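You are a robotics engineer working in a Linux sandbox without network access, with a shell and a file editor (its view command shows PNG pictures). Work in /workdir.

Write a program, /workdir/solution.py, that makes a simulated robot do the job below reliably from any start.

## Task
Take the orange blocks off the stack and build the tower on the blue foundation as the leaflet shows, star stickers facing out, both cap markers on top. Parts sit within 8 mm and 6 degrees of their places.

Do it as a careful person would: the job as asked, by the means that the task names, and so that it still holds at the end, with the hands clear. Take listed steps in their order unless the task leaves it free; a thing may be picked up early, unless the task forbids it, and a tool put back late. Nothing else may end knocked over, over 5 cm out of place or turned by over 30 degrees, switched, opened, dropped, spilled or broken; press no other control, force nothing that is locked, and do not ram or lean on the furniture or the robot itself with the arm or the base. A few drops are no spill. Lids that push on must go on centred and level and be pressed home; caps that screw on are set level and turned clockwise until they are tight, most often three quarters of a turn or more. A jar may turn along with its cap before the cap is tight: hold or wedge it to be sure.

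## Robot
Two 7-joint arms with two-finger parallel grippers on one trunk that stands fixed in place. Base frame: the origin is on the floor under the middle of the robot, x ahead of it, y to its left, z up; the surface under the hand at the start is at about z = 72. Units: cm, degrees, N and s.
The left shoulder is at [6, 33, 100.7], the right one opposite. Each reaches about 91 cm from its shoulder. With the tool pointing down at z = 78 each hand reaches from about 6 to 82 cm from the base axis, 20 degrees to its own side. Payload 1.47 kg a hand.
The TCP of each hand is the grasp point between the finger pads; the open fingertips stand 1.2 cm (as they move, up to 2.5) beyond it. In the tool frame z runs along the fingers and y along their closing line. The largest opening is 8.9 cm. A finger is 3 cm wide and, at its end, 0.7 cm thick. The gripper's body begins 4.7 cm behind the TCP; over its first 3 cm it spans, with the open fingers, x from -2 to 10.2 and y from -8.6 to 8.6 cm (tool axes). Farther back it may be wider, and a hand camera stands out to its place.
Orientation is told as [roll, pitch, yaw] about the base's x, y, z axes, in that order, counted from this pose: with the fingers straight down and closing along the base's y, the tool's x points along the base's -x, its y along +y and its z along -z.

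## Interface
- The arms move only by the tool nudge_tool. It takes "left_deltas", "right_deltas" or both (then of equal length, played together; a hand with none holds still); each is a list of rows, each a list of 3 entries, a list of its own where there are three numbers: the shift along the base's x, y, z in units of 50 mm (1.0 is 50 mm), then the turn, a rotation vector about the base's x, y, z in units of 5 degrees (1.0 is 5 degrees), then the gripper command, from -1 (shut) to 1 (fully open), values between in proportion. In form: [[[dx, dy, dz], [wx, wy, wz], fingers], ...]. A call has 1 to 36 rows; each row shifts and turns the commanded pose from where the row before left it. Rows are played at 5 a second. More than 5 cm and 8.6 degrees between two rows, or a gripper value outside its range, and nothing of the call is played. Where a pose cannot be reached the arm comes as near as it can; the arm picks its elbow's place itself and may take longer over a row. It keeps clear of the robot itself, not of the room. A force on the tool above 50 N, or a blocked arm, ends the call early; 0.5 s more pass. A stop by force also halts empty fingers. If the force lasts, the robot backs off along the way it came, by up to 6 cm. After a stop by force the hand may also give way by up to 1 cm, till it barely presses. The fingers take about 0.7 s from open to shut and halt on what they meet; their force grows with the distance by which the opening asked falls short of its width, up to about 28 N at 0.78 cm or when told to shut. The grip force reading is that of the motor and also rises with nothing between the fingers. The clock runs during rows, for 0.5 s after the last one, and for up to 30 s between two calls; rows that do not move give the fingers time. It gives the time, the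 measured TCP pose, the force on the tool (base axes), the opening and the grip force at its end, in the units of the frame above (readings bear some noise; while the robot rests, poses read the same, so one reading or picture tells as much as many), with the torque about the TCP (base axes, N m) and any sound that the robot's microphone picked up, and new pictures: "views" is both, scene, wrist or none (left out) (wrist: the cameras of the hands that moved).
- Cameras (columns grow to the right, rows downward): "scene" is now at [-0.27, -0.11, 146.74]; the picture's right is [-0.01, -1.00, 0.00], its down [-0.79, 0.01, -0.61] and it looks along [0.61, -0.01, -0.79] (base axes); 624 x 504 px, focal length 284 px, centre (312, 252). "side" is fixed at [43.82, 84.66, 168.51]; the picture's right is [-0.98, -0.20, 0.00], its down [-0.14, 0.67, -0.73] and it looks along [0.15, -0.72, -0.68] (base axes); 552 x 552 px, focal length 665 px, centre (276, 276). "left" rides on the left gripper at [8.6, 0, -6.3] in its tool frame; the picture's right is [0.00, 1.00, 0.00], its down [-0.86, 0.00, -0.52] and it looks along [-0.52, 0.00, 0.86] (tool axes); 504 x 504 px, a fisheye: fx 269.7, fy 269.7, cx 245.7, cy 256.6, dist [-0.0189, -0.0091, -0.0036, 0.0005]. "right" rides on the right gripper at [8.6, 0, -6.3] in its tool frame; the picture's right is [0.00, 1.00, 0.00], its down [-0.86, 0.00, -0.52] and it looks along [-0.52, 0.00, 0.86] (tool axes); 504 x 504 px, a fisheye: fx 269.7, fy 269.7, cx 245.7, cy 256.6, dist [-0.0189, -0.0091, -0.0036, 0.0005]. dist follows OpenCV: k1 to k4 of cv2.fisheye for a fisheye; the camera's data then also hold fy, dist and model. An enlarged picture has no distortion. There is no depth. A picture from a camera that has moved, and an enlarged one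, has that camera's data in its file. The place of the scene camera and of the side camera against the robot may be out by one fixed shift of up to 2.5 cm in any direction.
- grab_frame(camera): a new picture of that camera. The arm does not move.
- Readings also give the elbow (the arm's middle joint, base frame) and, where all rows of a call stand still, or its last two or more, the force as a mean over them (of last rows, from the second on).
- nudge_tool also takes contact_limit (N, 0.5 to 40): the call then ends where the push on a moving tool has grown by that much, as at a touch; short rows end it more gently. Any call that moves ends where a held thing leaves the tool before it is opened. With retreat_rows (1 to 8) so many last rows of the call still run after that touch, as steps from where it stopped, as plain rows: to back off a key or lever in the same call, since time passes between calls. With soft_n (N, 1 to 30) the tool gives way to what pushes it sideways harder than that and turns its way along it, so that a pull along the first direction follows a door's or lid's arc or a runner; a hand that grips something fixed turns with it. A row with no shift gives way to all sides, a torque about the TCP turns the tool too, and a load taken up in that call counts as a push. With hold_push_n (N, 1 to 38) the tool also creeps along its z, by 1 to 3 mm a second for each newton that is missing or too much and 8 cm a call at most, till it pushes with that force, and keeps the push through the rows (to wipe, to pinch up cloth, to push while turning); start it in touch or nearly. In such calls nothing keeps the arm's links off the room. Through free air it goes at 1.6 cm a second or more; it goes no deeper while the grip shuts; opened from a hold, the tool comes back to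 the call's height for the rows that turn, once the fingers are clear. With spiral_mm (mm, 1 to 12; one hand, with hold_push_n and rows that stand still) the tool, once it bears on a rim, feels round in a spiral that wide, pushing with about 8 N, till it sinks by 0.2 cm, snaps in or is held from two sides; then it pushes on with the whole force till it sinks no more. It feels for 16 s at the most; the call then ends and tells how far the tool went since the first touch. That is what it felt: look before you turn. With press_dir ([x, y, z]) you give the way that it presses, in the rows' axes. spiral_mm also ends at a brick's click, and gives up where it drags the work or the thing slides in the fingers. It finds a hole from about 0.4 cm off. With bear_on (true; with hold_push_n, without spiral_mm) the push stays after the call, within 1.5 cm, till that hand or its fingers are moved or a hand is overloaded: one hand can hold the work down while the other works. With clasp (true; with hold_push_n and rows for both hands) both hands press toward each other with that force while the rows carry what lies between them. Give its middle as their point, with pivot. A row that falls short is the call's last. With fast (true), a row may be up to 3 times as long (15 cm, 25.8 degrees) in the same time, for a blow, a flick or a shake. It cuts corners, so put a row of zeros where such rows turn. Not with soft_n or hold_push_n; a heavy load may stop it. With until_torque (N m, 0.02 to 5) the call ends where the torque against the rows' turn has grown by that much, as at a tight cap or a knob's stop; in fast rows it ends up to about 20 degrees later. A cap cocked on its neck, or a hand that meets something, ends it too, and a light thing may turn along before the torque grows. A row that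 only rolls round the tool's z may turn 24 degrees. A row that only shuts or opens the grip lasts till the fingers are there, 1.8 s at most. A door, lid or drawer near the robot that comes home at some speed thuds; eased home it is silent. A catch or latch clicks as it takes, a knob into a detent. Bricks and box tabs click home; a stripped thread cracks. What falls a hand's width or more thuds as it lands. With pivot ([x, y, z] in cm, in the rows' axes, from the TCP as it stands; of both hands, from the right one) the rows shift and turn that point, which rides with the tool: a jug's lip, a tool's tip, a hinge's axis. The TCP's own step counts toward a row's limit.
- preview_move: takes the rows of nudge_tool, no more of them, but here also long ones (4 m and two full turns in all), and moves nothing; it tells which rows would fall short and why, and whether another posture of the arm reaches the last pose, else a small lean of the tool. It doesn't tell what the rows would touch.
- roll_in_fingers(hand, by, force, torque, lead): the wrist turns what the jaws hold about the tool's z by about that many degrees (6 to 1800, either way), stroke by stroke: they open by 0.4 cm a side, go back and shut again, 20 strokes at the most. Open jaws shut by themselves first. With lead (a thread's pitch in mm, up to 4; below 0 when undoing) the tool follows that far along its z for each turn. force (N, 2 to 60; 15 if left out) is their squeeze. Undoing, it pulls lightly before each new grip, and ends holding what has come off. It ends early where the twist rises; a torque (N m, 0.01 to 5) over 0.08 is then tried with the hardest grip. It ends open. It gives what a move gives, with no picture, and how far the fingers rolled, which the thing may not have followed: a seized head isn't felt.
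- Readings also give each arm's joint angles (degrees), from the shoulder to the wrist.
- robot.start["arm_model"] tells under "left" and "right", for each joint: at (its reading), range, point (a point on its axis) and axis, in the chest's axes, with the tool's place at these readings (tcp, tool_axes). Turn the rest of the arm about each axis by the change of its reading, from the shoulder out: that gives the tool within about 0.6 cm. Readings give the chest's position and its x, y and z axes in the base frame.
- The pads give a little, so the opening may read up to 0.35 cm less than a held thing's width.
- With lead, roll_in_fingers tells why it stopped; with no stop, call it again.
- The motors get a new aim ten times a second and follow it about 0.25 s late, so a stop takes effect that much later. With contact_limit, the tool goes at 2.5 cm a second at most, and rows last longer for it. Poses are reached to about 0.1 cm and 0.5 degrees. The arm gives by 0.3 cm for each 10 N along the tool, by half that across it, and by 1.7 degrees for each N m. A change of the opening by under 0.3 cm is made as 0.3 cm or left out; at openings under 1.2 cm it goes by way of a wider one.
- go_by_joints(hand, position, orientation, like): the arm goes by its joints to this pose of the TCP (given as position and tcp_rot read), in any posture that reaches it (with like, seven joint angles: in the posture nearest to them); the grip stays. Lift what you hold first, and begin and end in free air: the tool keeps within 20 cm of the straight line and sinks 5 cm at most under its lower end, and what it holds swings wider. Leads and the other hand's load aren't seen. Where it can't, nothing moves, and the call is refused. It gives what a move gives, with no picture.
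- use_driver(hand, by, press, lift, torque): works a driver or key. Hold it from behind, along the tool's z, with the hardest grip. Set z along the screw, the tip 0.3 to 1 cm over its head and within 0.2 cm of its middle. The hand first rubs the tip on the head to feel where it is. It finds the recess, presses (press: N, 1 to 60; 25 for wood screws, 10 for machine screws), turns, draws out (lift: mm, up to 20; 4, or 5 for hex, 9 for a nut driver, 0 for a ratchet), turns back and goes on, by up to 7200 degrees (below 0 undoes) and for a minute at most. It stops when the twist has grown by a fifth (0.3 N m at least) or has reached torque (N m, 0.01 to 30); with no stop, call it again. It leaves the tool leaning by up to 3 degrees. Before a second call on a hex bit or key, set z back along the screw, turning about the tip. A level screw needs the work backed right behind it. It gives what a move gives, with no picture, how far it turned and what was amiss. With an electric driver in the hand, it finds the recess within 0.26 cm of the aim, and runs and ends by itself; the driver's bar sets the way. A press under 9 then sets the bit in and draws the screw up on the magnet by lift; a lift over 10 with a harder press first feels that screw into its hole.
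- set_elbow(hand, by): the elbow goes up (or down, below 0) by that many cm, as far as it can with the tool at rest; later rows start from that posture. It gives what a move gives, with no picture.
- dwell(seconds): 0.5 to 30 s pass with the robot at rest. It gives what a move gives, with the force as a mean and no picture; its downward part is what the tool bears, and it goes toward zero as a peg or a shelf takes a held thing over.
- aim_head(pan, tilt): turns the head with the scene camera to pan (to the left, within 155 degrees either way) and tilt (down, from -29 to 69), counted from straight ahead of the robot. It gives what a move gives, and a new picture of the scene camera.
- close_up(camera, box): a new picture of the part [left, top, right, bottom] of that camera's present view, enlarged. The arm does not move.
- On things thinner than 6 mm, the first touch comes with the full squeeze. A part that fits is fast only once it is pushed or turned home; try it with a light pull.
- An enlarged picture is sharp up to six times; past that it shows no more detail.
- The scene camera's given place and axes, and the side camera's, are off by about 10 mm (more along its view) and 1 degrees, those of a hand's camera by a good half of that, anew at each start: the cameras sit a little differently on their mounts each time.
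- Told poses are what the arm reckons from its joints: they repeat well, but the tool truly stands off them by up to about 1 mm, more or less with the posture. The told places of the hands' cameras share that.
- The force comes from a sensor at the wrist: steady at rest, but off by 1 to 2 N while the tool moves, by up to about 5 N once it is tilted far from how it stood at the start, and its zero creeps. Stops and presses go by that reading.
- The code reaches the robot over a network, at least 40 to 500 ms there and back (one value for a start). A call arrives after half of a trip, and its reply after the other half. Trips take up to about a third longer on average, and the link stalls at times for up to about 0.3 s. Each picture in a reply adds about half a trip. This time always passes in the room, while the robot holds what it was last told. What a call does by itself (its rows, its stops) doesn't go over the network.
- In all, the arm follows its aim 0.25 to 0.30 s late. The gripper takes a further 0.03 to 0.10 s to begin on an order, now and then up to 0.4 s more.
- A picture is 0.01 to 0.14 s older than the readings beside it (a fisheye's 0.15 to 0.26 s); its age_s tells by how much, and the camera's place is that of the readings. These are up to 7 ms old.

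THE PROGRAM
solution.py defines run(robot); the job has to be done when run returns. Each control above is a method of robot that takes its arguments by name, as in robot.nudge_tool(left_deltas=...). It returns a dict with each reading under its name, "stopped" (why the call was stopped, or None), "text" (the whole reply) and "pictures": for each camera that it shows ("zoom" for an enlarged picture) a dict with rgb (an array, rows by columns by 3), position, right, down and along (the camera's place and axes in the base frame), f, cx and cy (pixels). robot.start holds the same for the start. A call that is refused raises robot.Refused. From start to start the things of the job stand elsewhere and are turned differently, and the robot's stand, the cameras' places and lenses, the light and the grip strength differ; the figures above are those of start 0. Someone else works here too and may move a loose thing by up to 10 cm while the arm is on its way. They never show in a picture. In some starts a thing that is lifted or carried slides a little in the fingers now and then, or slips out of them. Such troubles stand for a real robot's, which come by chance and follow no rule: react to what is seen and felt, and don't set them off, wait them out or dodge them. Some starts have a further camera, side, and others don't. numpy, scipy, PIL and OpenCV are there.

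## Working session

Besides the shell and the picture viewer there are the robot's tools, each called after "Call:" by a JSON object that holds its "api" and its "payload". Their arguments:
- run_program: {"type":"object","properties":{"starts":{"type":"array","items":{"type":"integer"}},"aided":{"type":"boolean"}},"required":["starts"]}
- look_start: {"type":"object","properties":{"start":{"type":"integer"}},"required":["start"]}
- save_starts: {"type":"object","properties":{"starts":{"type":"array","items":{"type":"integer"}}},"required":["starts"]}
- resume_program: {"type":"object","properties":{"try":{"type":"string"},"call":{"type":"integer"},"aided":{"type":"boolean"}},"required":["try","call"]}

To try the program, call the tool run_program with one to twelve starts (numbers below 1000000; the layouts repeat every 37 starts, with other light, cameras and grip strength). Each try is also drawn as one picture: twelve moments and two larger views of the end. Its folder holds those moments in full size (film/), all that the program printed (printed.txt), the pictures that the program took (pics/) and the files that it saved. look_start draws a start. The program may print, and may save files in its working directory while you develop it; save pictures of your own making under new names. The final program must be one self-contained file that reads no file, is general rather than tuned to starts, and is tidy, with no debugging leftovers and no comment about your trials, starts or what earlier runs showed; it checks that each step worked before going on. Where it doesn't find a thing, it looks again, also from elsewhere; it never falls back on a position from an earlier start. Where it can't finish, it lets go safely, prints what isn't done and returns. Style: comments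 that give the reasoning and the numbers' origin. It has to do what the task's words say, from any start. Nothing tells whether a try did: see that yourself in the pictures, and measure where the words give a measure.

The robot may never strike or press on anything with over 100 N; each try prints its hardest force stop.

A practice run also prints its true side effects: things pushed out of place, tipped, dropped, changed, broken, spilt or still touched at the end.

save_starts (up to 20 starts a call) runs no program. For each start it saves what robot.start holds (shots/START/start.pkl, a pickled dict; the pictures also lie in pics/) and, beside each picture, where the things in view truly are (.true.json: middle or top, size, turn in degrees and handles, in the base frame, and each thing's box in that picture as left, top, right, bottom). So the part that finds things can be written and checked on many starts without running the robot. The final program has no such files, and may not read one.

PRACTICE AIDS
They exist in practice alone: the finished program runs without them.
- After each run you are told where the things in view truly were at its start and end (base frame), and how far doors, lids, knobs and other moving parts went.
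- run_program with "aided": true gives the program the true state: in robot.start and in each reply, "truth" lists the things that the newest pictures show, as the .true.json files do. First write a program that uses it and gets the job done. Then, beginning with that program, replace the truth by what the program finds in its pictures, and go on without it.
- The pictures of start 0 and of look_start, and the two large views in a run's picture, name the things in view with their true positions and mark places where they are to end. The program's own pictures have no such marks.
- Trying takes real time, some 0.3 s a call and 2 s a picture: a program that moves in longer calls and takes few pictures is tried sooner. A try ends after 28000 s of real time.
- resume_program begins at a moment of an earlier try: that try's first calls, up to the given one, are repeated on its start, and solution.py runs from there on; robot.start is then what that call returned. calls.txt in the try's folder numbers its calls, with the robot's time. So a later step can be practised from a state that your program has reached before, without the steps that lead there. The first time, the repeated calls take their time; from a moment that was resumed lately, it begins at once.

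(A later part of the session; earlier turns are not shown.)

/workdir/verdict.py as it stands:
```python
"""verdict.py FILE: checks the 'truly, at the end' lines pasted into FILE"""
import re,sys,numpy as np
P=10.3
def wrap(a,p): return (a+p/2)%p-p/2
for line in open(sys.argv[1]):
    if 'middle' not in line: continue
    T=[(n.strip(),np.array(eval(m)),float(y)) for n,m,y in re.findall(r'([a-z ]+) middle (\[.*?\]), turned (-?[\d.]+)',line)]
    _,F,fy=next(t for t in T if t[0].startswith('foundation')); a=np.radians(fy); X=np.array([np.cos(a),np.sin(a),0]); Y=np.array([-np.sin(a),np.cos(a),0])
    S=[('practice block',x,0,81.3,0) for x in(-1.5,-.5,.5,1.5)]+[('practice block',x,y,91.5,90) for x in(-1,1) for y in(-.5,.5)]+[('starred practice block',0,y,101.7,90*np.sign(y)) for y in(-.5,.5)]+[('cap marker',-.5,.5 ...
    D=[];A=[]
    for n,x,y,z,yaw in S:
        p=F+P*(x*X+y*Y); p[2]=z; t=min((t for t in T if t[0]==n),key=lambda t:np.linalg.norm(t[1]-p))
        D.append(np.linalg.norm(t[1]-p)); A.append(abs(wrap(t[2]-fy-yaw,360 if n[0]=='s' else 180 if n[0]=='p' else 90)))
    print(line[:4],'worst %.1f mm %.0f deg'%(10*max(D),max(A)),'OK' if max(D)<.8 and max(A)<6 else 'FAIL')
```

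```bash
cd /workdir; cat > end031.txt <<'E'
512 foundation plate middle [64.5, -6.9, 74.8], turned 178.0 degrees; practice block middle [70.0, -7.1, 81.3], turned 178.0 degrees; practice block middle [80.1, -7.5, 81.3], turned 178.0 degrees; practice block middle [59.4, -6.7, 81.3], turned 177.0 degrees; practice block middle [49.2, -6.3, 81.3], turned 178.0 degrees; practice block middle [75.0, -2.1, 91.5], turned -93.0 degrees; practice block middle [54.4, -1.1, 91.5], turned -92.0 degrees; practice block middle [74.6, -12.4, 91.5], turned -93.0 degrees; practice block middle [54.0, -11.5, 91.5], turned -93.0 degrees; starred practice block middle [64.1, -12.2, 101.7], turned -93.0 degrees; starred practice block middle [64.6, -1.8, 101.7], turned 87.0 degrees; cap marker middle [59.5, -1.6, 110.2], turned 87.0 degrees; cap marker middle [69.2, -12.3, 110.2], turned -3.0 degrees
513 foundation plate middle [59.6, -15.8, 74.8], turned 21.0 degrees; practice block middle [74.0, -9.9, 81.3], turned -159.0 degrees; practice block middle [64.4, -13.8, 81.3], turned -159.0 degrees; practice block middle [54.8, -17.6, 81.3], turned -159.0 degrees; practice block middle [45.3, -21.4, 81.3], turned -158.0 degrees; practice block middle [71.1, -16.7, 91.5], turned -69.0 degrees; practice block middle [51.9, -24.3, 91.5], turned -69.0 degrees; practice block middle [67.3, -7.3, 91.5], turned -69.0 degrees; practice block middle [48.0, -14.7, 91.5], turned -68.0 degrees; starred practice block middle [61.4, -20.5, 101.7], turned -68.0 degrees; starred practice block middle [57.7, -10.9, 101.7], turned 111.0 degrees; cap marker middle [52.8, -12.9, 110.2], turned -158.0 degrees; cap marker middle [66.2, -18.8, 110.2], turned -159.0 degrees
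514 foundation plate middle [66.9, -17.5, 74.8], turned -180.0 degrees; practice block middle [82.3, -17.3, 81.3], turned 180.0 degrees; practice block middle [61.7, -17.3, 81.3], turned 180.0 degrees; practice block middle [72.1, -17.3, 81.3], turned 180.0 degrees; practice block middle [51.3, -17.4, 81.3], turned -180.0 degrees; practice block middle [76.9, -22.6, 91.5], turned -90.0 degrees; practice block middle [76.9, -12.1, 91.5], turned -90.0 degrees; practice block middle [56.3, -22.6, 91.5], turned -90.0 degrees; practice block middle [56.4, -12.2, 91.5], turned -90.0 degrees; starred practice block middle [66.5, -12.2, 101.7], turned 90.0 degrees; starred practice block middle [66.6, -22.5, 101.7], turned -90.0 degrees; cap marker middle [71.8, -22.5, 110.2], turned 91.0 degrees; cap marker middle [61.5, -12.3, 110.2], turned -180.0 degrees
515 foundation plate middle [48.7, -14.5, 74.8], turned -167.0 degrees; practice block middle [63.8, -11.0, 81.3], turned -167.0 degrees; practice block middle [53.9, -13.4, 81.3], turned -167.0 degrees; practice block middle [43.7, -15.5, 81.3], turned -167.0 degrees; practice block middle [33.7, -17.9, 81.3], turned -167.0 degrees; practice block middle [59.8, -17.0, 91.5], turned -77.0 degrees; practice block middle [39.9, -21.8, 91.5], turned -78.0 degrees; practice block middle [37.6, -11.6, 91.5], turned -77.0 degrees; practice block middle [57.6, -7.1, 91.5], turned -77.0 degrees; starred practice block middle [49.9, -19.3, 101.7], turned -78.0 degrees; starred practice block middle [47.4, -9.3, 101.7], turned 103.0 degrees; cap marker middle [42.4, -10.7, 110.2], turned -77.0 degrees; cap marker middle [54.7, -18.3, 110.2], turned 103.0 degrees
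516 foundation plate middle [52.6, -3.7, 74.8], turned -23.0 degrees; practice block middle [38.5, 2.2, 81.3], turned 158.0 degrees; practice block middle [57.4, -5.6, 81.3], turned 158.0 degrees; practice block middle [47.9, -1.8, 81.3], turned 158.0 degrees; practice block middle [67.0, -9.6, 81.3], turned 158.0 degrees; practice block middle [45.1, 5.1, 91.5], turned -112.0 degrees; practice block middle [64.0, -2.7, 91.5], turned -112.0 degrees; practice block middle [41.1, -4.7, 91.5], turned -113.0 degrees; practice block middle [60.0, -12.5, 91.5], turned -112.0 degrees; starred practice block middle [54.5, 1.2, 101.7], turned 67.0 degrees; starred practice block middle [50.4, -8.6, 101.7], turned -112.0 degrees; cap marker middle [49.8, 3.1, 110.2], turned 158.0 degrees; cap marker middle [55.2, -10.3, 110.2], turned 158.0 degrees
517 foundation plate middle [64.9, -9.3, 74.8], turned -9.0 degrees; practice block middle [80.0, -11.5, 81.3], turned 171.0 degrees; practice block middle [69.9, -10.0, 81.3], turned 171.0 degrees; practice block middle [59.8, -8.5, 81.3], turned 171.0 degrees; practice block middle [49.6, -7.1, 81.3], turned 172.0 degrees; practice block middle [75.5, -5.6, 91.5], turned -99.0 degrees; practice block middle [55.2, -2.6, 91.5], turned -99.0 degrees; practice block middle [74.1, -15.8, 91.5], turned -98.0 degrees; practice block middle [53.7, -12.8, 91.5], turned -98.0 degrees; starred practice block middle [65.2, -4.1, 101.7], turned 81.0 degrees; starred practice block middle [63.7, -14.5, 101.7], turned -98.0 degrees; cap marker middle [60.4, -3.4, 110.2], turned 81.0 degrees; cap marker middle [68.9, -15.0, 110.2], turned 171.0 degrees
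518 foundation plate middle [69.6, -9.6, 74.8], turned 11.0 degrees; practice block middle [84.7, -6.6, 81.3], turned -170.0 degrees; practice block middle [64.7, -10.7, 81.3], turned -169.0 degrees; practice block middle [74.7, -8.7, 81.3], turned -169.0 degrees; practice block middle [54.6, -12.6, 81.3], turned -169.0 degrees; practice block middle [60.3, -16.5, 91.5], turned -79.0 degrees; practice block middle [78.5, -2.6, 91.5], turned -79.0 degrees; practice block middle [80.4, -12.7, 91.5], turned -79.0 degrees; practice block middle [58.4, -6.5, 91.5], turned -79.0 degrees; starred practice block middle [70.2, -14.8, 101.7], turned -79.0 degrees; starred practice block middle [68.4, -4.6, 101.7], turned 101.0 degrees; cap marker middle [75.2, -13.8, 110.2], turned -169.0 degrees; cap marker middle [63.3, -5.6, 110.2], turned 101.0 degrees
519 foundation plate middle [71.3, -8.3, 74.8], turned -161.0 degrees; practice block middle [85.8, -2.9, 81.3], turned -161.0 degrees; practice block middle [76.2, -6.4, 81.3], turned -161.0 degrees; practice block middle [66.4, -9.9, 81.3], turned -160.0 degrees; practice block middle [56.6, -13.4, 81.3], turned -160.0 degrees; practice block middle [63.1, -16.5, 91.5], turned -70.0 degrees; practice block middle [79.2, -0.1, 91.5], turned -70.0 degrees; practice block middle [59.8, -6.9, 91.5], turned -70.0 degrees; practice block middle [82.5, -9.7, 91.5], turned -71.0 degrees; starred practice block middle [69.5, -3.4, 101.7], turned 109.0 degrees; starred practice block middle [72.9, -13.2, 101.7], turned -70.0 degrees; cap marker middle [77.6, -11.5, 110.2], turned -161.0 degrees; cap marker middle [64.6, -5.2, 110.2], turned -161.0 degrees
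520 foundation plate middle [56.0, -22.1, 74.8], turned -11.0 degrees; practice block middle [71.1, -24.9, 81.3], turned 169.0 degrees; practice block middle [61.0, -23.2, 81.3], turned 169.0 degrees; practice block middle [50.8, -21.1, 81.3], turned 169.0 degrees; practice block middle [40.8, -19.2, 81.3], turned 169.0 degrees; practice block middle [66.7, -18.8, 91.5], turned -101.0 degrees; practice block middle [46.7, -14.9, 91.5], turned -101.0 degrees; practice block middle [64.9, -29.0, 91.5], turned -101.0 degrees; practice block middle [44.6, -25.3, 91.5], turned -101.0 degrees; starred practice block middle [56.7, -17.0, 101.7], turned 79.0 degrees; starred practice block middle [54.7, -27.0, 101.7], turned -101.0 degrees; cap marker middle [51.9, -16.0, 110.2], turned 79.0 degrees; cap marker middle [59.8, -28.1, 110.2], turned -11.0 degrees
521 foundation plate middle [60.5, -8.0, 74.8], turned 160.0 degrees; practice block middle [55.6, -6.2, 81.3], turned 160.0 degrees; practice block middle [46.2, -2.5, 81.3], turned 160.0 degrees; practice block middle [65.4, -9.8, 81.3], turned 160.0 degrees; practice block middle [75.0, -13.2, 81.3], turned 160.0 degrees; practice block middle [71.9, -6.5, 91.5], turned -110.0 degrees; practice block middle [52.6, 0.5, 91.5], turned -110.0 degrees; practice block middle [68.4, -16.2, 91.5], turned -110.0 degrees; practice block middle [48.8, -9.2, 91.5], turned -110.0 degrees; starred practice block middle [62.0, -3.1, 101.7], turned 70.0 degrees; starred practice block middle [58.5, -12.9, 101.7], turned -110.0 degrees; cap marker middle [57.4, -1.3, 110.2], turned -110.0 degrees; cap marker middle [63.5, -14.6, 110.2], turned -20.0 degrees
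522 foundation plate middle [56.1, -22.3, 74.8], turned -162.0 degrees; practice block middle [41.5, -27.2, 81.3], turned -162.0 degrees; practice block middle [70.8, -17.4, 81.3], turned -162.0 degrees; practice block middle [51.2, -23.9, 81.3], turned -162.0 degrees; practice block middle [60.9, -20.6, 81.3], turned -161.0 degrees; practice block middle [67.4, -23.9, 91.5], turned -72.0 degrees; practice block middle [47.8, -30.4, 91.5], turned -72.0 degrees; practice block middle [64.2, -14.3, 91.5], turned -72.0 degrees; practice block middle [44.6, -20.6, 91.5], turned -72.0 degrees; starred practice block middle [57.7, -27.1, 101.7], turned -72.0 degrees; starred practice block middle [54.5, -17.4, 101.7], turned 108.0 degrees; cap marker middle [49.6, -19.0, 110.2], turned 108.0 degrees; cap marker middle [62.3, -25.6, 110.2], turned -162.0 degrees
523 foundation plate middle [73.8, -11.6, 74.8], turned -170.0 degrees; practice block middle [88.8, -8.7, 81.3], turned -170.0 degrees; practice block middle [78.6, -10.6, 81.3], turned -170.0 degrees; practice block middle [58.5, -14.3, 81.3], turned -170.0 degrees; practice block middle [68.5, -12.4, 81.3], turned -170.0 degrees; practice block middle [84.4, -14.8, 91.5], turned -79.0 degrees; practice block middle [64.3, -18.5, 91.5], turned -80.0 degrees; practice block middle [82.7, -4.8, 91.5], turned -79.0 degrees; practice block middle [62.3, -8.5, 91.5], turned -79.0 degrees; starred practice block middle [72.6, -6.5, 101.7], turned 101.0 degrees; starred practice block middle [74.4, -16.9, 101.7], turned -79.0 degrees; cap marker middle [67.4, -7.5, 110.2], turned -80.0 degrees; cap marker middle [79.4, -15.7, 110.2], turned 100.0 degrees
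E
python3 verdict.py end031.txt
```

```text
512  worst 3.5 mm 1 deg OK
513  worst 3.6 mm 1 deg OK
514  worst 4.3 mm 1 deg OK
515  worst 2.3 mm 1 deg OK
516  worst 3.0 mm 1 deg OK
517  worst 5.2 mm 1 deg OK
518  worst 4.6 mm 1 deg OK
519  worst 3.9 mm 1 deg OK
520  worst 4.5 mm 0 deg OK
521  worst 3.1 mm 0 deg OK
522  worst 2.9 mm 1 deg OK
523  worst 5.0 mm 1 deg OK
```

View /workdir/runs/031_start521/film.png

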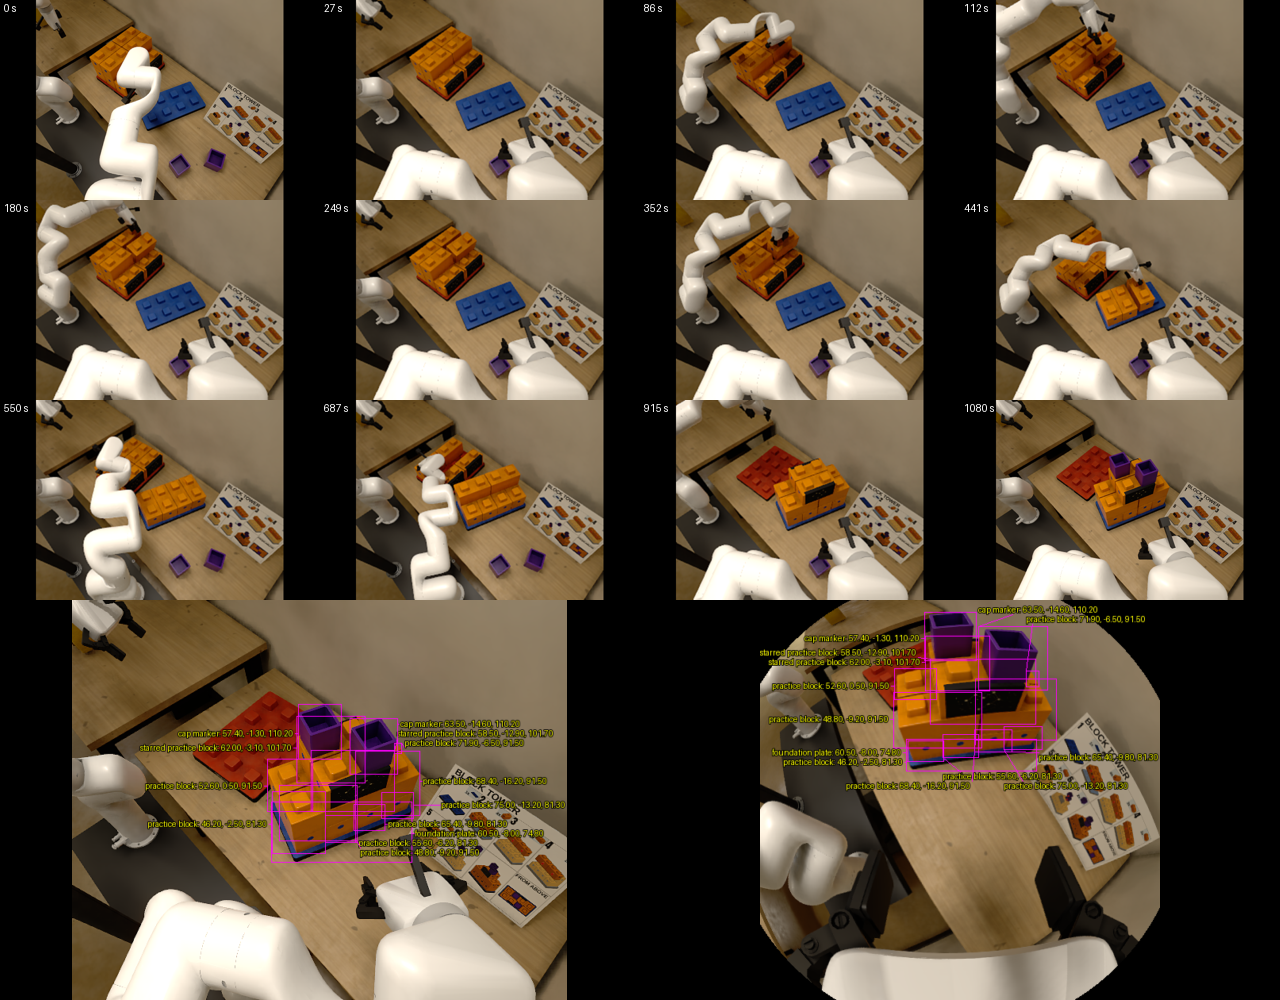

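Call:
{"api": "run_program", "payload": {"starts": [524,525,526,527,528,529,530,531,532,533,534,535]}}

```text
start 524: the program ran to its end; ended at 842 s after 346 calls; force stops 0; side effects: none; picture: runs/032_start524/film.png
truly, at the start (base frame, cm): foundation plate middle [64.3, -8.7, 74.8], turned -171.0 degrees; practice block middle [55.9, 33.2, 91.5], turned -101.0 degrees; practice block middle [76.1, 29.4, 91.5], turned -101.0 degrees; practice block middle [57.8, 43.4, 91.5], turned -101.0 degrees; practice block middle [78.1, 39.5, 91.5], turned -101.0 degrees; practice block middle [55.9, 33.2, 81.3], turned -101.0 degrees; practice block middle [76.1, 29.4, 81.3], turned -101.0 degrees; practice block middle [57.8, 43.4, 81.3], turned -101.0 degrees; practice block middle [78.1, 39.5, 81.3], turned -101.0 degrees; starred practice block middle [54.0, 23.1, 81.3], turned -101.0 degrees; starred practice block middle [74.2, 19.3, 81.3], turned -101.0 degrees; cap marker middle [34.2, -39.7, 76.7], turned 54.0 degrees; cap marker middle [53.3, -51.0, 76.7], turned 138.0 degrees
truly, at the end (base frame, cm): foundation plate middle [64.3, -8.7, 74.8], turned -171.0 degrees; practice block middle [49.2, -11.3, 81.3], turned -171.0 degrees; practice block middle [69.6, -7.9, 81.3], turned -171.0 degrees; practice block middle [59.2, -9.6, 81.3], turned -171.0 degrees; practice block middle [79.7, -6.3, 81.3], turned -171.0 degrees; practice block middle [75.2, -12.1, 91.5], turned -81.0 degrees; practice block middle [54.8, -15.6, 91.5], turned -81.0 degrees; practice block middle [73.6, -1.9, 91.5], turned -81.0 degrees; practice block middle [53.2, -5.2, 91.5], turned -81.0 degrees; starred practice block middle [65.1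, -13.7, 101.7], turned -81.0 degrees; starred practice block middle [63.5, -3.6, 101.7], turned 99.0 degrees; cap marker middle [58.3, -4.6, 110.2], turned 99.0 degrees; cap marker middle [70.0, -13.0, 110.2], turned -171.0 degrees
The tower stands as the leaflet shows.

start 525: the program ran to its end; ended at 743 s after 346 calls; force stops 0; side effects: none; picture: runs/032_start525/film.png
truly, at the start (base frame, cm): foundation plate middle [39.3, -8.5, 74.8], turned -104.0 degrees; practice block middle [41.5, 37.8, 91.5], turned -81.0 degrees; practice block middle [61.8, 40.8, 91.5], turned -82.0 degrees; practice block middle [39.7, 48.2, 91.5], turned -82.0 degrees; practice block middle [60.4, 51.1, 91.5], turned -81.0 degrees; practice block middle [41.2, 37.9, 81.3], turned -82.0 degrees; practice block middle [61.6, 40.7, 81.3], turned -82.0 degrees; practice block middle [39.5, 48.0, 81.3], turned -82.0 degrees; practice block middle [60.1, 50.9, 81.3], turned -81.0 degrees; starred practice block middle [42.5, 27.4, 81.3], turned -82.0 degrees; starred practice block middle [63.0, 30.5, 81.3], turned -82.0 degrees; cap marker middle [45.8, -45.9, 76.7], turned 44.0 degrees; cap marker middle [71.4, -8.0, 76.7], turned -64.0 degrees; stack plate middle [51.2, 39.1, 74.8], turned -82.0 degrees
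truly, at the end (base frame, cm): foundation plate middle [39.3, -8.5, 74.8], turned -104.0 degrees; practice block middle [35.6, -23.6, 81.3], turned -104.0 degrees; practice block middle [38.0, -13.5, 81.3], turned -104.0 degrees; practice block middle [40.5, -3.6, 81.3], turned -104.0 degrees; practice block middle [43.0, 6.5, 81.3], turned -104.0 degrees; practice block middle [46.7, 0.2, 91.5], turned 166.0 degrees; practice block middle [31.9, -17.4, 91.5], turned 166.0 degrees; practice block middle [41.8, -19.8, 91.5], turned 166.0 degrees; practice block middle [36.6, 2.5, 91.5], turned 166.0 degrees; starred practice block middle [34.1, -7.3, 101.7], turned 166.0 degrees; starred practice block middle [44.3, -9.7, 101.7], turned -14.0 degrees; cap marker middle [45.4, -4.8, 110.2], turned 76.0 degrees; cap marker middle [33.0, -12.3, 110.2], turned -13.0 degrees
The tower stands as the leaflet shows.

start 526: the program ran to its end; ended at 840 s after 379 calls; force stops 0; side effects: none; picture: runs/032_start526/film.png
truly, at the start (base frame, cm): foundation plate middle [65.9, -24.0, 74.8], turned 5.0 degrees; practice block middle [45.6, 13.1, 91.5], turned -97.0 degrees; practice block middle [66.0, 10.4, 91.5], turned -97.0 degrees; practice block middle [46.9, 23.3, 91.5], turned -97.0 degrees; practice block middle [67.3, 20.7, 91.5], turned -97.0 degrees; practice block middle [45.6, 13.1, 81.3], turned -97.0 degrees; practice block middle [66.0, 10.4, 81.3], turned -97.0 degrees; practice block middle [46.9, 23.3, 81.3], turned -97.0 degrees; practice block middle [67.3, 20.7, 81.3], turned -97.0 degrees; starred practice block middle [44.3, 2.8, 81.3], turned -97.0 degrees; starred practice block middle [64.7, 0.2, 81.3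], turned -97.0 degrees; cap marker middle [33.4, -48.2, 76.7], turned -24.0 degrees; cap marker middle [51.3, -52.2, 76.7], turned 134.0 degrees
truly, at the end (base frame, cm): foundation plate middle [65.9, -24.0, 74.8], turned 5.0 degrees; practice block middle [81.3, -22.4, 81.3], turned -174.0 degrees; practice block middle [60.7, -24.5, 81.3], turned -175.0 degrees; practice block middle [71.0, -23.4, 81.3], turned -175.0 degrees; practice block middle [50.4, -25.4, 81.3], turned -174.0 degrees; practice block middle [76.5, -28.2, 91.5], turned -85.0 degrees; practice block middle [75.6, -17.6, 91.5], turned -84.0 degrees; practice block middle [56.0, -30.0, 91.5], turned -85.0 degrees; practice block middle [54.9, -19.9, 91.5], turned -85.0 degrees; starred practice block middle [65.2, -18.8, 101.7], turned 95.0 degrees; starred practice block middle [66.2, -29.2, 101.7], turned -84.0 degrees; cap marker middle [60.2, -19.3, 110.2], turned 96.0 degrees; cap marker middle [71.5, -28.8, 110.2], turned -175.0 degrees
Looking again, as a block slipped out of the right hand.
The tower stands as the leaflet shows.

start 527: the program ran to its end; ended at 822 s after 357 calls; force stops 0; side effects: none; picture: runs/032_start527/film.png
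truly, at the start (base frame, cm): foundation plate middle [42.8, -10.0, 74.8], turned 96.0 degrees; practice block middle [42.5, 38.3, 91.5], turned -85.0 degrees; practice block middle [63.1, 40.3, 91.5], turned -85.0 degrees; practice block middle [41.6, 48.6, 91.5], turned -85.0 degrees; practice block middle [62.1, 50.5, 91.5], turned -85.0 degrees; practice block middle [42.5, 38.3, 81.3], turned -85.0 degrees; practice block middle [63.1, 40.3, 81.3], turned -85.0 degrees; practice block middle [41.6, 48.6, 81.3], turned -85.0 degrees; practice block middle [62.1, 50.5, 81.3], turned -85.0 degrees; starred practice block middle [43.5, 28.1, 81.3], turned -85.0 degrees; starred practice block middle [64.1, 30.0, 81.3], turned -85.0 degrees; cap marker middle [63.8, -16.6, 76.7], turned 110.0 degrees; cap marker middle [42.1, -46.8, 76.7], turned 109.0 degrees; leaflet middle [84.3, -47.0, 85.3], turned -85.0 degrees
truly, at the end (base frame, cm): foundation plate middle [42.8, -10.0, 74.8], turned 96.0 degrees; practice block middle [44.3, -25.3, 81.3], turned -84.0 degrees; practice block middle [43.3, -15.2, 81.3], turned -84.0 degrees; practice block middle [42.2, -5.0, 81.3], turned -84.0 degrees; practice block middle [41.1, 5.3, 81.3], turned -84.0 degrees; practice block middle [48.9, -19.7, 91.5], turned -174.0 degrees; practice block middle [38.9, -20.8, 91.5], turned -174.0 degrees; practice block middle [47.0, 0.6, 91.5], turned -174.0 degrees; practice block middle [36.7, -0.4, 91.5], turned -174.0 degrees; starred practice block middle [37.7, -10.5, 101.7], turned -174.0 degrees; starred practice block middle [48.0, -9.3, 101.7], turned 6.0 degrees; cap marker middle [47.4, -4.5, 110.2], turned 96.0 degrees; cap marker middle [38.2, -15.7, 110.2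], turned -174.0 degrees
The tower stands as the leaflet shows.

start 528: the simulator could not run this start; take another

start 529: the program ran to its end; ended at 860 s after 379 calls; force stops 0; side effects: none; picture: runs/032_start529/film.png
truly, at the start (base frame, cm): foundation plate middle [56.4, -12.1, 74.8], turned 21.0 degrees; practice block middle [48.2, 31.9, 91.5], turned -79.0 degrees; practice block middle [68.5, 35.9, 91.5], turned -79.0 degrees; practice block middle [46.2, 42.0, 91.5], turned -79.0 degrees; practice block middle [66.4, 46.0, 91.5], turned -79.0 degrees; practice block middle [48.2, 31.9, 81.3], turned -79.0 degrees; practice block middle [68.5, 35.9, 81.3], turned -79.0 degrees; practice block middle [46.2, 42.0, 81.3], turned -79.0 degrees; practice block middle [66.4, 46.0, 81.3], turned -79.0 degrees; starred practice block middle [50.2, 21.8, 81.3], turned -79.0 degrees; starred practice block middle [70.5, 25.8, 81.3], turned -79.0 degrees; cap marker middle [41.1, -43.8, 76.7], turned 176.0 degrees; cap marker middle [60.9, -50.7, 76.7], turned -101.0 degrees
truly, at the end (base frame, cm): foundation plate middle [56.4, -12.1, 74.8], turned 21.0 degrees; practice block middle [61.2, -10.2, 81.3], turned -159.0 degrees; practice block middle [70.9, -6.5, 81.3], turned -159.0 degrees; practice block middle [51.6, -13.9, 81.3], turned -159.0 degrees; practice block middle [41.9, -17.6, 81.3], turned -159.0 degrees; practice block middle [67.8, -13.2, 91.5], turned -70.0 degrees; practice block middle [48.5, -20.7, 91.5], turned -69.0 degrees; practice block middle [44.9, -10.8, 91.5], turned -69.0 degrees; practice block middle [64.1, -3.6, 91.5], turned -69.0 degrees; starred practice block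 middle [58.1, -16.8, 101.7], turned -69.0 degrees; starred practice block middle [54.5, -7.0, 101.7], turned 110.0 degrees; cap marker middle [49.6, -9.0, 110.2], turned -159.0 degrees; cap marker middle [62.9, -15.1, 110.2], turned -69.0 degrees
Looking again, as the grip on a cap failed.
The tower stands as the leaflet shows.

start 530: the program ran to its end; ended at 1049 s after 417 calls; force stops 0; side effects: none; picture: runs/032_start530/film.png
truly, at the start (base frame, cm): foundation plate middle [67.8, -5.1, 74.8], turned 175.0 degrees; practice block middle [52.6, 30.5, 91.5], turned -84.0 degrees; practice block middle [73.1, 32.5, 91.5], turned -84.0 degrees; practice block middle [51.5, 40.7, 91.5], turned -84.0 degrees; practice block middle [72.1, 42.8, 91.5], turned -84.0 degrees; practice block middle [52.6, 30.5, 81.3], turned -84.0 degrees; practice block middle [73.1, 32.5, 81.3], turned -84.0 degrees; practice block middle [51.5, 40.7, 81.3], turned -84.0 degrees; practice block middle [72.1, 42.8, 81.3], turned -84.0 degrees; starred practice block middle [53.6, 20.2, 81.3], turned -84.0 degrees; starred practice block middle [74.1, 22.3, 81.3], turned -84.0 degrees; cap marker middle [46.9, -30.4, 76.7], turned -137.0 degrees; cap marker middle [60.9, -36.7, 76.7], turned 89.0 degrees
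truly, at the end (base frame, cm): foundation plate middle [67.8, -5.1, 74.8], turned 175.0 degrees; practice block middle [73.0, -5.6, 81.3], turned 175.0 degrees; practice block middle [62.6, -4.6, 81.3], turned 175.0 degrees; practice block middle [52.2, -3.9, 81.3], turned 175.0 degrees; practice block middle [83.2, -6.4, 81.3], turned 175.0 degrees; practice block middle [78.3, -0.6, 91.5], turned -95.0 degrees; practice block middle [57.7, 1.0, 91.5], turned -95.0 degrees; practice block middle [77.4, -11.0, 91.5], turned -95.0 degrees; practice block middle [56.7, -9.3, 91.5], turned -95.0 degrees; starred practice block middle [67.8, 0.1, 101.7], turned 85.0 degrees; starred practice block middle [67.1, -10.4, 101.7], turned -95.0 degrees; cap marker middle [62.9, 0.6, 110.2], turned -95.0 degrees; cap marker middle [72.3, -10.6, 110.2], turned 85.0 degrees
Looking again, as a block slipped out of the left hand.
Looking again, as a block slipped out of the right hand.
The tower stands as the leaflet shows.

start 531: the program ran to its end; ended at 1005 s after 463 calls; force stops 0; side effects: none; picture: runs/032_start531/film.png
truly, at the start (base frame, cm): foundation plate middle [45.5, -31.9, 74.8], turned 84.0 degrees; practice block middle [53.1, 22.1, 91.5], turned -89.0 degrees; practice block middle [73.8, 22.4, 91.5], turned -89.0 degrees; practice block middle [53.0, 32.4, 91.5], turned -89.0 degrees; practice block middle [73.6, 32.7, 91.5], turned -89.0 degrees; practice block middle [53.1, 22.1, 81.3], turned -89.0 degrees; practice block middle [73.8, 22.4, 81.3], turned -89.0 degrees; practice block middle [53.0, 32.4, 81.3], turned -89.0 degrees; practice block middle [73.6, 32.7, 81.3], turned -89.0 degrees; starred practice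 block middle [53.3, 11.8, 81.3], turned -89.0 degrees; starred practice block middle [73.9, 12.1, 81.3], turned -89.0 degrees; cap marker middle [49.2, -66.0, 76.7], turned 126.0 degrees; cap marker middle [79.3, -28.2, 76.7], turned -23.0 degrees
truly, at the end (base frame, cm): foundation plate middle [45.5, -31.9, 74.8], turned 84.0 degrees; practice block middle [43.7, -47.2, 81.3], turned -97.0 degrees; practice block middle [44.7, -37.1, 81.3], turned -97.0 degrees; practice block middle [45.9, -26.8, 81.3], turned -96.0 degrees; practice block middle [47.0, -16.6, 81.3], turned -97.0 degrees; practice block middle [49.4, -42.6, 91.5], turned 173.0 degrees; practice block middle [39.2, -41.5, 91.5], turned 174.0 degrees; practice block middle [51.8, -22.2, 91.5], turned 174.0 degrees; practice block middle [41.6, -21.1, 91.5], turned 174.0 degrees; starred practice block middle [50.6, -32.4, 101.7], turned -6.0 degrees; starred practice block middle [40.2, -31.2, 101.7], turned 174.0 degrees; cap marker middle [50.9, -27.4, 110.2], turned 173.0 degrees; cap marker middle [39.8, -36.5, 110.2], turned -6.0 degrees
Looking again, as a block slipped out of the left hand.
Looking again, as a block slipped out of the right hand.
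The tower stands as the leaflet shows.

start 532: the program ran to its end; ended at 759 s after 347 calls; force stops 0; side effects: none; picture: runs/032_start532/film.png
truly, at the start (base frame, cm): foundation plate middle [69.8, -13.3, 74.8], turned -163.0 degrees; practice block middle [46.6, 34.0, 91.5], turned -91.0 degrees; practice block middle [67.2, 33.6, 91.5], turned -91.0 degrees; practice block middle [46.8, 44.3, 91.5], turned -91.0 degrees; practice block middle [67.4, 43.9, 91.5], turned -91.0 degrees; practice block middle [46.6, 34.0, 81.3], turned -91.0 degrees; practice block middle [67.2, 33.6, 81.3], turned -91.0 degrees; practice block middle [46.8, 44.3, 81.3], turned -91.0 degrees; practice block middle [67.4, 43.9, 81.3], turned -91.0 degrees; starred practice block middle [46.4, 23.7, 81.3], turned -91.0 degrees; starred practice block middle [67.0, 23.3, 81.3], turned -91.0 degrees; cap marker middle [41.3, -46.1, 76.7], turned -4.0 degrees; cap marker middle [65.6, -49.0, 76.7], turned -28.0 degrees
truly, at the end (base frame, cm): foundation plate middle [69.8, -13.3, 74.8], turned -163.0 degrees; practice block middle [84.6, -8.6, 81.3], turned -163.0 degrees; practice block middle [74.8, -11.6, 81.3], turned -163.0 degrees; practice block middle [55.0, -17.6, 81.3], turned -163.0 degrees; practice block middle [64.9, -14.6, 81.3], turned -162.0 degrees; practice block middle [61.4, -21.1, 91.5], turned -73.0 degrees; practice block middle [78.2, -5.3, 91.5], turned -73.0 degrees; practice block middle [58.4, -11.3, 91.5], turned -73.0 degrees; practice block middle [81.2, -15.2, 91.5], turned -73.0 degrees; starred practice block middle [68.2, -8.2, 101.7], turned 107.0 degrees; starred practice block middle [71.3, -18.4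, 101.7], turned -73.0 degrees; cap marker middle [63.4, -9.7, 110.2], turned 16.0 degrees; cap marker middle [76.2, -16.7, 110.2], turned 17.0 degrees
The tower stands as the leaflet shows.

start 533: the program ran to its end; ended at 806 s after 389 calls; force stops 0; side effects: none; picture: runs/032_start533/film.png
truly, at the start (base frame, cm): foundation plate middle [68.3, -7.0, 74.8], turned -38.0 degrees; practice block middle [50.8, 39.3, 91.5], turned -100.0 degrees; practice block middle [71.1, 35.8, 91.5], turned -100.0 degrees; practice block middle [52.6, 49.5, 91.5], turned -100.0 degrees; practice block middle [72.9, 46.0, 91.5], turned -100.0 degrees; practice block middle [50.8, 39.3, 81.3], turned -100.0 degrees; practice block middle [71.1, 35.8, 81.3], turned -100.0 degrees; practice block middle [52.6, 49.5, 81.3], turned -100.0 degrees; practice block middle [72.9, 46.0, 81.3], turned -100.0 degrees; starred practice block middle [49.0, 29.2, 81.3], turned -100.0 degrees; starred practice block middle [69.4, 25.6, 81.3], turned -100.0 degrees; cap marker middle [39.6, -42.0, 76.7], turned 82.0 degrees; cap marker middle [64.2, -37.7, 76.7], turned -53.0 degrees
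truly, at the end (base frame, cm): foundation plate middle [68.3, -7.0, 74.8], turned -38.0 degrees; practice block middle [80.4, -16.6, 81.3], turned 141.0 degrees; practice block middle [72.4, -10.3, 81.3], turned -39.0 degrees; practice block middle [64.1, -3.9, 81.3], turned 142.0 degrees; practice block middle [56.3, 2.6, 81.3], turned 142.0 degrees; practice block middle [79.6, -9.3, 91.5], turned -128.0 degrees; practice block middle [63.2, 3.6, 91.5], turned -128.0 degrees; practice block middle [73.3, -17.4, 91.5], turned -128.0 degrees; practice block middle [56.8, -4.7, 91.5], turned -128.0 degrees; starred practice block middle [65.1, -11.0, 101.7], turned -129.0 degrees; starred practice block middle [71.5, -2.7, 101.7], turned 52.0 degrees; cap marker middle [67.4, 0.2, 110.2], turned 141.0 degrees; cap marker middle [69.0, -14.3, 110.2], turned -38.0 degrees
The tower stands as the leaflet shows.

start 534: the program ran to its end; ended at 779 s after 347 calls; force stops 0; side effects: none; picture: runs/032_start534/film.png
truly, at the start (base frame, cm): foundation plate middle [64.8, -25.8, 74.8], turned 1.0 degrees; practice block middle [43.8, 21.9, 91.5], turned -110.0 degrees; practice block middle [63.2, 14.9, 91.5], turned -110.0 degrees; practice block middle [47.3, 31.6, 91.5], turned -110.0 degrees; practice block middle [66.7, 24.6, 91.5], turned -110.0 degrees; practice block middle [43.8, 21.9, 81.3], turned -110.0 degrees; practice block middle [63.2, 14.9, 81.3], turned -110.0 degrees; practice block middle [47.3, 31.6, 81.3], turned -110.0 degrees; practice block middle [66.7, 24.6, 81.3], turned -110.0 degrees; starred practice block middle [40.3, 12.2, 81.3], turned -110.0 degrees; starred practice block middle [59.7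, 5.2, 81.3], turned -110.0 degrees; cap marker middle [29.6, -33.6, 76.7], turned 160.0 degrees; cap marker middle [57.0, -59.3, 76.7], turned 158.0 degrees
truly, at the end (base frame, cm): foundation plate middle [64.8, -25.8, 74.8], turned 1.0 degrees; practice block middle [80.3, -25.4, 81.3], turned -179.0 degrees; practice block middle [70.0, -25.5, 81.3], turned -179.0 degrees; practice block middle [59.6, -25.8, 81.3], turned -179.0 degrees; practice block middle [49.4, -26.0, 81.3], turned -179.0 degrees; practice block middle [75.1, -30.7, 91.5], turned -89.0 degrees; practice block middle [54.4, -31.1, 91.5], turned -89.0 degrees; practice block middle [74.8, -20.3, 91.5], turned -89.0 degrees; practice block middle [54.3, -20.9, 91.5], turned -89.0 degrees; starred practice block middle [64.5, -20.5, 101.7], turned 91.0 degrees; starred practice block middle [64.7, -31.0, 101.7], turned -89.0 degrees; cap marker middle [69.9, -30.8, 110.2], turned -89.0 degrees; cap marker middle [59.5, -20.7, 110.2], turned -179.0 degrees
The tower stands as the leaflet shows.

start 535: the program ran to its end; ended at 913 s after 417 calls; force stops 0; side effects: none; picture: runs/032_start535/film.png
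truly, at the start (base frame, cm): foundation plate middle [56.3, -5.5, 74.8], turned 19.0 degrees; practice block middle [55.0, 40.8, 91.5], turned -98.0 degrees; practice block middle [75.4, 37.8, 91.5], turned -98.0 degrees; practice block middle [56.5, 51.0, 91.5], turned -98.0 degrees; practice block middle [76.9, 48.1, 91.5], turned -98.0 degrees; practice block middle [55.0, 40.8, 81.3], turned -98.0 degrees; practice block middle [75.4, 37.8, 81.3], turned -98.0 degrees; practice block middle [56.5, 51.0, 81.3], turned -98.0 degrees; practice block middle [76.9, 48.1, 81.3], turned -98.0 degrees; starred practice block middle [53.5, 30.5, 81.3], turned -98.0 degrees; starred practice block middle [74.0, 27.6, 81.3], turned -98.0 degrees; cap marker middle [46.4, -45.1, 76.7], turned 137.0 degrees; cap marker middle [63.9, -43.1, 76.7], turned -109.0 degrees
truly, at the end (base frame, cm): foundation plate middle [56.3, -5.5, 74.8], turned 19.0 degrees; practice block middle [41.7, -10.5, 81.3], turned -162.0 degrees; practice block middle [61.1, -3.7, 81.3], turned -161.0 degrees; practice block middle [51.3, -7.1, 81.3], turned -161.0 degrees; practice block middle [70.8, -0.5, 81.3], turned -161.0 degrees; practice block middle [67.5, -7.1, 91.5], turned -71.0 degrees; practice block middle [48.2, -13.6, 91.5], turned -71.0 degrees; practice block middle [45.1, -3.8, 91.5], turned -71.0 degrees; practice block middle [64.3, 2.8, 91.5], turned -71.0 degrees; starred practice block middle [54.3, -0.4, 101.7], turned 109.0 degrees; starred practice block middle [57.8, -10.5, 101.7], turned -71.0 degrees; cap marker middle [49.8, -2.2, 110.2], turned -161.0 degrees; cap marker middle [62.7, -8.5, 110.2], turned -71.0 degrees
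Looking again, as a block slipped out of the left hand.
The tower stands as the leaflet shows.
```

```bash
cd /workdir; cat > end032.txt <<'E'
524 foundation plate middle [64.3, -8.7, 74.8], turned -171.0 degrees; practice block middle [49.2, -11.3, 81.3], turned -171.0 degrees; practice block middle [69.6, -7.9, 81.3], turned -171.0 degrees; practice block middle [59.2, -9.6, 81.3], turned -171.0 degrees; practice block middle [79.7, -6.3, 81.3], turned -171.0 degrees; practice block middle [75.2, -12.1, 91.5], turned -81.0 degrees; practice block middle [54.8, -15.6, 91.5], turned -81.0 degrees; practice block middle [73.6, -1.9, 91.5], turned -81.0 degrees; practice block middle [53.2, -5.2, 91.5], turned -81.0 degrees; starred practice block middle [65.1, -13.7, 101.7], turned -81.0 degrees; starred practice block middle [63.5, -3.6, 101.7], turned 99.0 degrees; cap marker middle [58.3, -4.6, 110.2], turned 99.0 degrees; cap marker middle [70.0, -13.0, 110.2], turned -171.0 degrees
525 foundation plate middle [39.3, -8.5, 74.8], turned -104.0 degrees; practice block middle [35.6, -23.6, 81.3], turned -104.0 degrees; practice block middle [38.0, -13.5, 81.3], turned -104.0 degrees; practice block middle [40.5, -3.6, 81.3], turned -104.0 degrees; practice block middle [43.0, 6.5, 81.3], turned -104.0 degrees; practice block middle [46.7, 0.2, 91.5], turned 166.0 degrees; practice block middle [31.9, -17.4, 91.5], turned 166.0 degrees; practice block middle [41.8, -19.8, 91.5], turned 166.0 degrees; practice block middle [36.6, 2.5, 91.5], turned 166.0 degrees; starred practice block middle [34.1, -7.3, 101.7], turned 166.0 degrees; starred practice block middle [44.3, -9.7, 101.7], turned -14.0 degrees; cap marker middle [45.4, -4.8, 110.2], turned 76.0 degrees; cap marker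 middle [33.0, -12.3, 110.2], turned -13.0 degrees
526 foundation plate middle [65.9, -24.0, 74.8], turned 5.0 degrees; practice block middle [81.3, -22.4, 81.3], turned -174.0 degrees; practice block middle [60.7, -24.5, 81.3], turned -175.0 degrees; practice block middle [71.0, -23.4, 81.3], turned -175.0 degrees; practice block middle [50.4, -25.4, 81.3], turned -174.0 degrees; practice block middle [76.5, -28.2, 91.5], turned -85.0 degrees; practice block middle [75.6, -17.6, 91.5], turned -84.0 degrees; practice block middle [56.0, -30.0, 91.5], turned -85.0 degrees; practice block middle [54.9, -19.9, 91.5], turned -85.0 degrees; starred practice block middle [65.2, -18.8, 101.7], turned 95.0 degrees; starred practice block middle [66.2, -29.2, 101.7], turned -84.0 degrees; cap marker middle [60.2, -19.3, 110.2], turned 96.0 degrees; cap marker middle [71.5, -28.8, 110.2], turned -175.0 degrees
527 foundation plate middle [42.8, -10.0, 74.8], turned 96.0 degrees; practice block middle [44.3, -25.3, 81.3], turned -84.0 degrees; practice block middle [43.3, -15.2, 81.3], turned -84.0 degrees; practice block middle [42.2, -5.0, 81.3], turned -84.0 degrees; practice block middle [41.1, 5.3, 81.3], turned -84.0 degrees; practice block middle [48.9, -19.7, 91.5], turned -174.0 degrees; practice block middle [38.9, -20.8, 91.5], turned -174.0 degrees; practice block middle [47.0, 0.6, 91.5], turned -174.0 degrees; practice block middle [36.7, -0.4, 91.5], turned -174.0 degrees; starred practice block middle [37.7, -10.5, 101.7], turned -174.0 degrees; starred practice block middle [48.0, -9.3, 101.7], turned 6.0 degrees; cap marker middle [47.4, -4.5, 110.2], turned 96.0 degrees; cap marker middle [38.2, -15.7, 110.2], turned -174.0 degrees
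529 foundation plate middle [56.4, -12.1, 74.8], turned 21.0 degrees; practice block middle [61.2, -10.2, 81.3], turned -159.0 degrees; practice block middle [70.9, -6.5, 81.3], turned -159.0 degrees; practice block middle [51.6, -13.9, 81.3], turned -159.0 degrees; practice block middle [41.9, -17.6, 81.3], turned -159.0 degrees; practice block middle [67.8, -13.2, 91.5], turned -70.0 degrees; practice block middle [48.5, -20.7, 91.5], turned -69.0 degrees; practice block middle [44.9, -10.8, 91.5], turned -69.0 degrees; practice block middle [64.1, -3.6, 91.5], turned -69.0 degrees; starred practice block middle [58.1, -16.8, 101.7], turned -69.0 degrees; starred practice block middle [54.5, -7.0, 101.7], turned 110.0 degrees; cap marker middle [49.6, -9.0, 110.2], turned -159.0 degrees; cap marker middle [62.9, -15.1, 110.2], turned -69.0 degrees
530 foundation plate middle [67.8, -5.1, 74.8], turned 175.0 degrees; practice block middle [73.0, -5.6, 81.3], turned 175.0 degrees; practice block middle [62.6, -4.6, 81.3], turned 175.0 degrees; practice block middle [52.2, -3.9, 81.3], turned 175.0 degrees; practice block middle [83.2, -6.4, 81.3], turned 175.0 degrees; practice block middle [78.3, -0.6, 91.5], turned -95.0 degrees; practice block middle [57.7, 1.0, 91.5], turned -95.0 degrees; practice block middle [77.4, -11.0, 91.5], turned -95.0 degrees; practice block middle [56.7, -9.3, 91.5], turned -95.0 degrees; starred practice block middle [67.8, 0.1, 101.7], turned 85.0 degrees; starred practice block middle [67.1, -10.4, 101.7], turned -95.0 degrees; cap marker middle [62.9, 0.6, 110.2], turned -95.0 degrees; cap marker middle [72.3, -10.6, 110.2], turned 85.0 degrees
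531 foundation plate middle [45.5, -31.9, 74.8], turned 84.0 degrees; practice block middle [43.7, -47.2, 81.3], turned -97.0 degrees; practice block middle [44.7, -37.1, 81.3], turned -97.0 degrees; practice block middle [45.9, -26.8, 81.3], turned -96.0 degrees; practice block middle [47.0, -16.6, 81.3], turned -97.0 degrees; practice block middle [49.4, -42.6, 91.5], turned 173.0 degrees; practice block middle [39.2, -41.5, 91.5], turned 174.0 degrees; practice block middle [51.8, -22.2, 91.5], turned 174.0 degrees; practice block middle [41.6, -21.1, 91.5], turned 174.0 degrees; starred practice block middle [50.6, -32.4, 101.7], turned -6.0 degrees; starred practice block middle [40.2, -31.2, 101.7], turned 174.0 degrees; cap marker middle [50.9, -27.4, 110.2], turned 173.0 degrees; cap marker middle [39.8, -36.5, 110.2], turned -6.0 degrees
532 foundation plate middle [69.8, -13.3, 74.8], turned -163.0 degrees; practice block middle [84.6, -8.6, 81.3], turned -163.0 degrees; practice block middle [74.8, -11.6, 81.3], turned -163.0 degrees; practice block middle [55.0, -17.6, 81.3], turned -163.0 degrees; practice block middle [64.9, -14.6, 81.3], turned -162.0 degrees; practice block middle [61.4, -21.1, 91.5], turned -73.0 degrees; practice block middle [78.2, -5.3, 91.5], turned -73.0 degrees; practice block middle [58.4, -11.3, 91.5], turned -73.0 degrees; practice block middle [81.2, -15.2, 91.5], turned -73.0 degrees; starred practice block middle [68.2, -8.2, 101.7], turned 107.0 degrees; starred practice block middle [71.3, -18.4, 101.7], turned -73.0 degrees; cap marker middle [63.4, -9.7, 110.2], turned 16.0 degrees; cap marker middle [76.2, -16.7, 110.2], turned 17.0 degrees
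533 foundation plate middle [68.3, -7.0, 74.8], turned -38.0 degrees; practice block middle [80.4, -16.6, 81.3], turned 141.0 degrees; practice block middle [72.4, -10.3, 81.3], turned -39.0 degrees; practice block middle [64.1, -3.9, 81.3], turned 142.0 degrees; practice block middle [56.3, 2.6, 81.3], turned 142.0 degrees; practice block middle [79.6, -9.3, 91.5], turned -128.0 degrees; practice block middle [63.2, 3.6, 91.5], turned -128.0 degrees; practice block middle [73.3, -17.4, 91.5], turned -128.0 degrees; practice block middle [56.8, -4.7, 91.5], turned -128.0 degrees; starred practice block middle [65.1, -11.0, 101.7], turned -129.0 degrees; starred practice block middle [71.5, -2.7, 101.7], turned 52.0 degrees; cap marker middle [67.4, 0.2, 110.2], turned 141.0 degrees; cap marker middle [69.0, -14.3, 110.2], turned -38.0 degrees
534 foundation plate middle [64.8, -25.8, 74.8], turned 1.0 degrees; practice block middle [80.3, -25.4, 81.3], turned -179.0 degrees; practice block middle [70.0, -25.5, 81.3], turned -179.0 degrees; practice block middle [59.6, -25.8, 81.3], turned -179.0 degrees; practice block middle [49.4, -26.0, 81.3], turned -179.0 degrees; practice block middle [75.1, -30.7, 91.5], turned -89.0 degrees; practice block middle [54.4, -31.1, 91.5], turned -89.0 degrees; practice block middle [74.8, -20.3, 91.5], turned -89.0 degrees; practice block middle [54.3, -20.9, 91.5], turned -89.0 degrees; starred practice block middle [64.5, -20.5, 101.7], turned 91.0 degrees; starred practice block middle [64.7, -31.0, 101.7], turned -89.0 degrees; cap marker middle [69.9, -30.8, 110.2], turned -89.0 degrees; cap marker middle [59.5, -20.7, 110.2], turned -179.0 degrees
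535 foundation plate middle [56.3, -5.5, 74.8], turned 19.0 degrees; practice block middle [41.7, -10.5, 81.3], turned -162.0 degrees; practice block middle [61.1, -3.7, 81.3], turned -161.0 degrees; practice block middle [51.3, -7.1, 81.3], turned -161.0 degrees; practice block middle [70.8, -0.5, 81.3], turned -161.0 degrees; practice block middle [67.5, -7.1, 91.5], turned -71.0 degrees; practice block middle [48.2, -13.6, 91.5], turned -71.0 degrees; practice block middle [45.1, -3.8, 91.5], turned -71.0 degrees; practice block middle [64.3, 2.8, 91.5], turned -71.0 degrees; starred practice block middle [54.3, -0.4, 101.7], turned 109.0 degrees; starred practice block middle [57.8, -10.5, 101.7], turned -71.0 degrees; cap marker middle [49.8, -2.2, 110.2], turned -161.0 degrees; cap marker middle [62.7, -8.5, 110.2], turned -71.0 degrees
E
python3 verdict.py end032.txt
```

```text
524  worst 2.4 mm 0 deg OK
525  worst 3.1 mm 1 deg OK
526  worst 3.9 mm 1 deg OK
527  worst 2.4 mm 0 deg OK
529  worst 3.0 mm 1 deg OK
530  worst 4.5 mm 0 deg OK
531  worst 2.7 mm 1 deg OK
532  worst 2.2 mm 1 deg OK
533  worst 2.5 mm 1 deg OK
534  worst 2.7 mm 0 deg OK
535  worst 4.0 mm 1 deg OK
```

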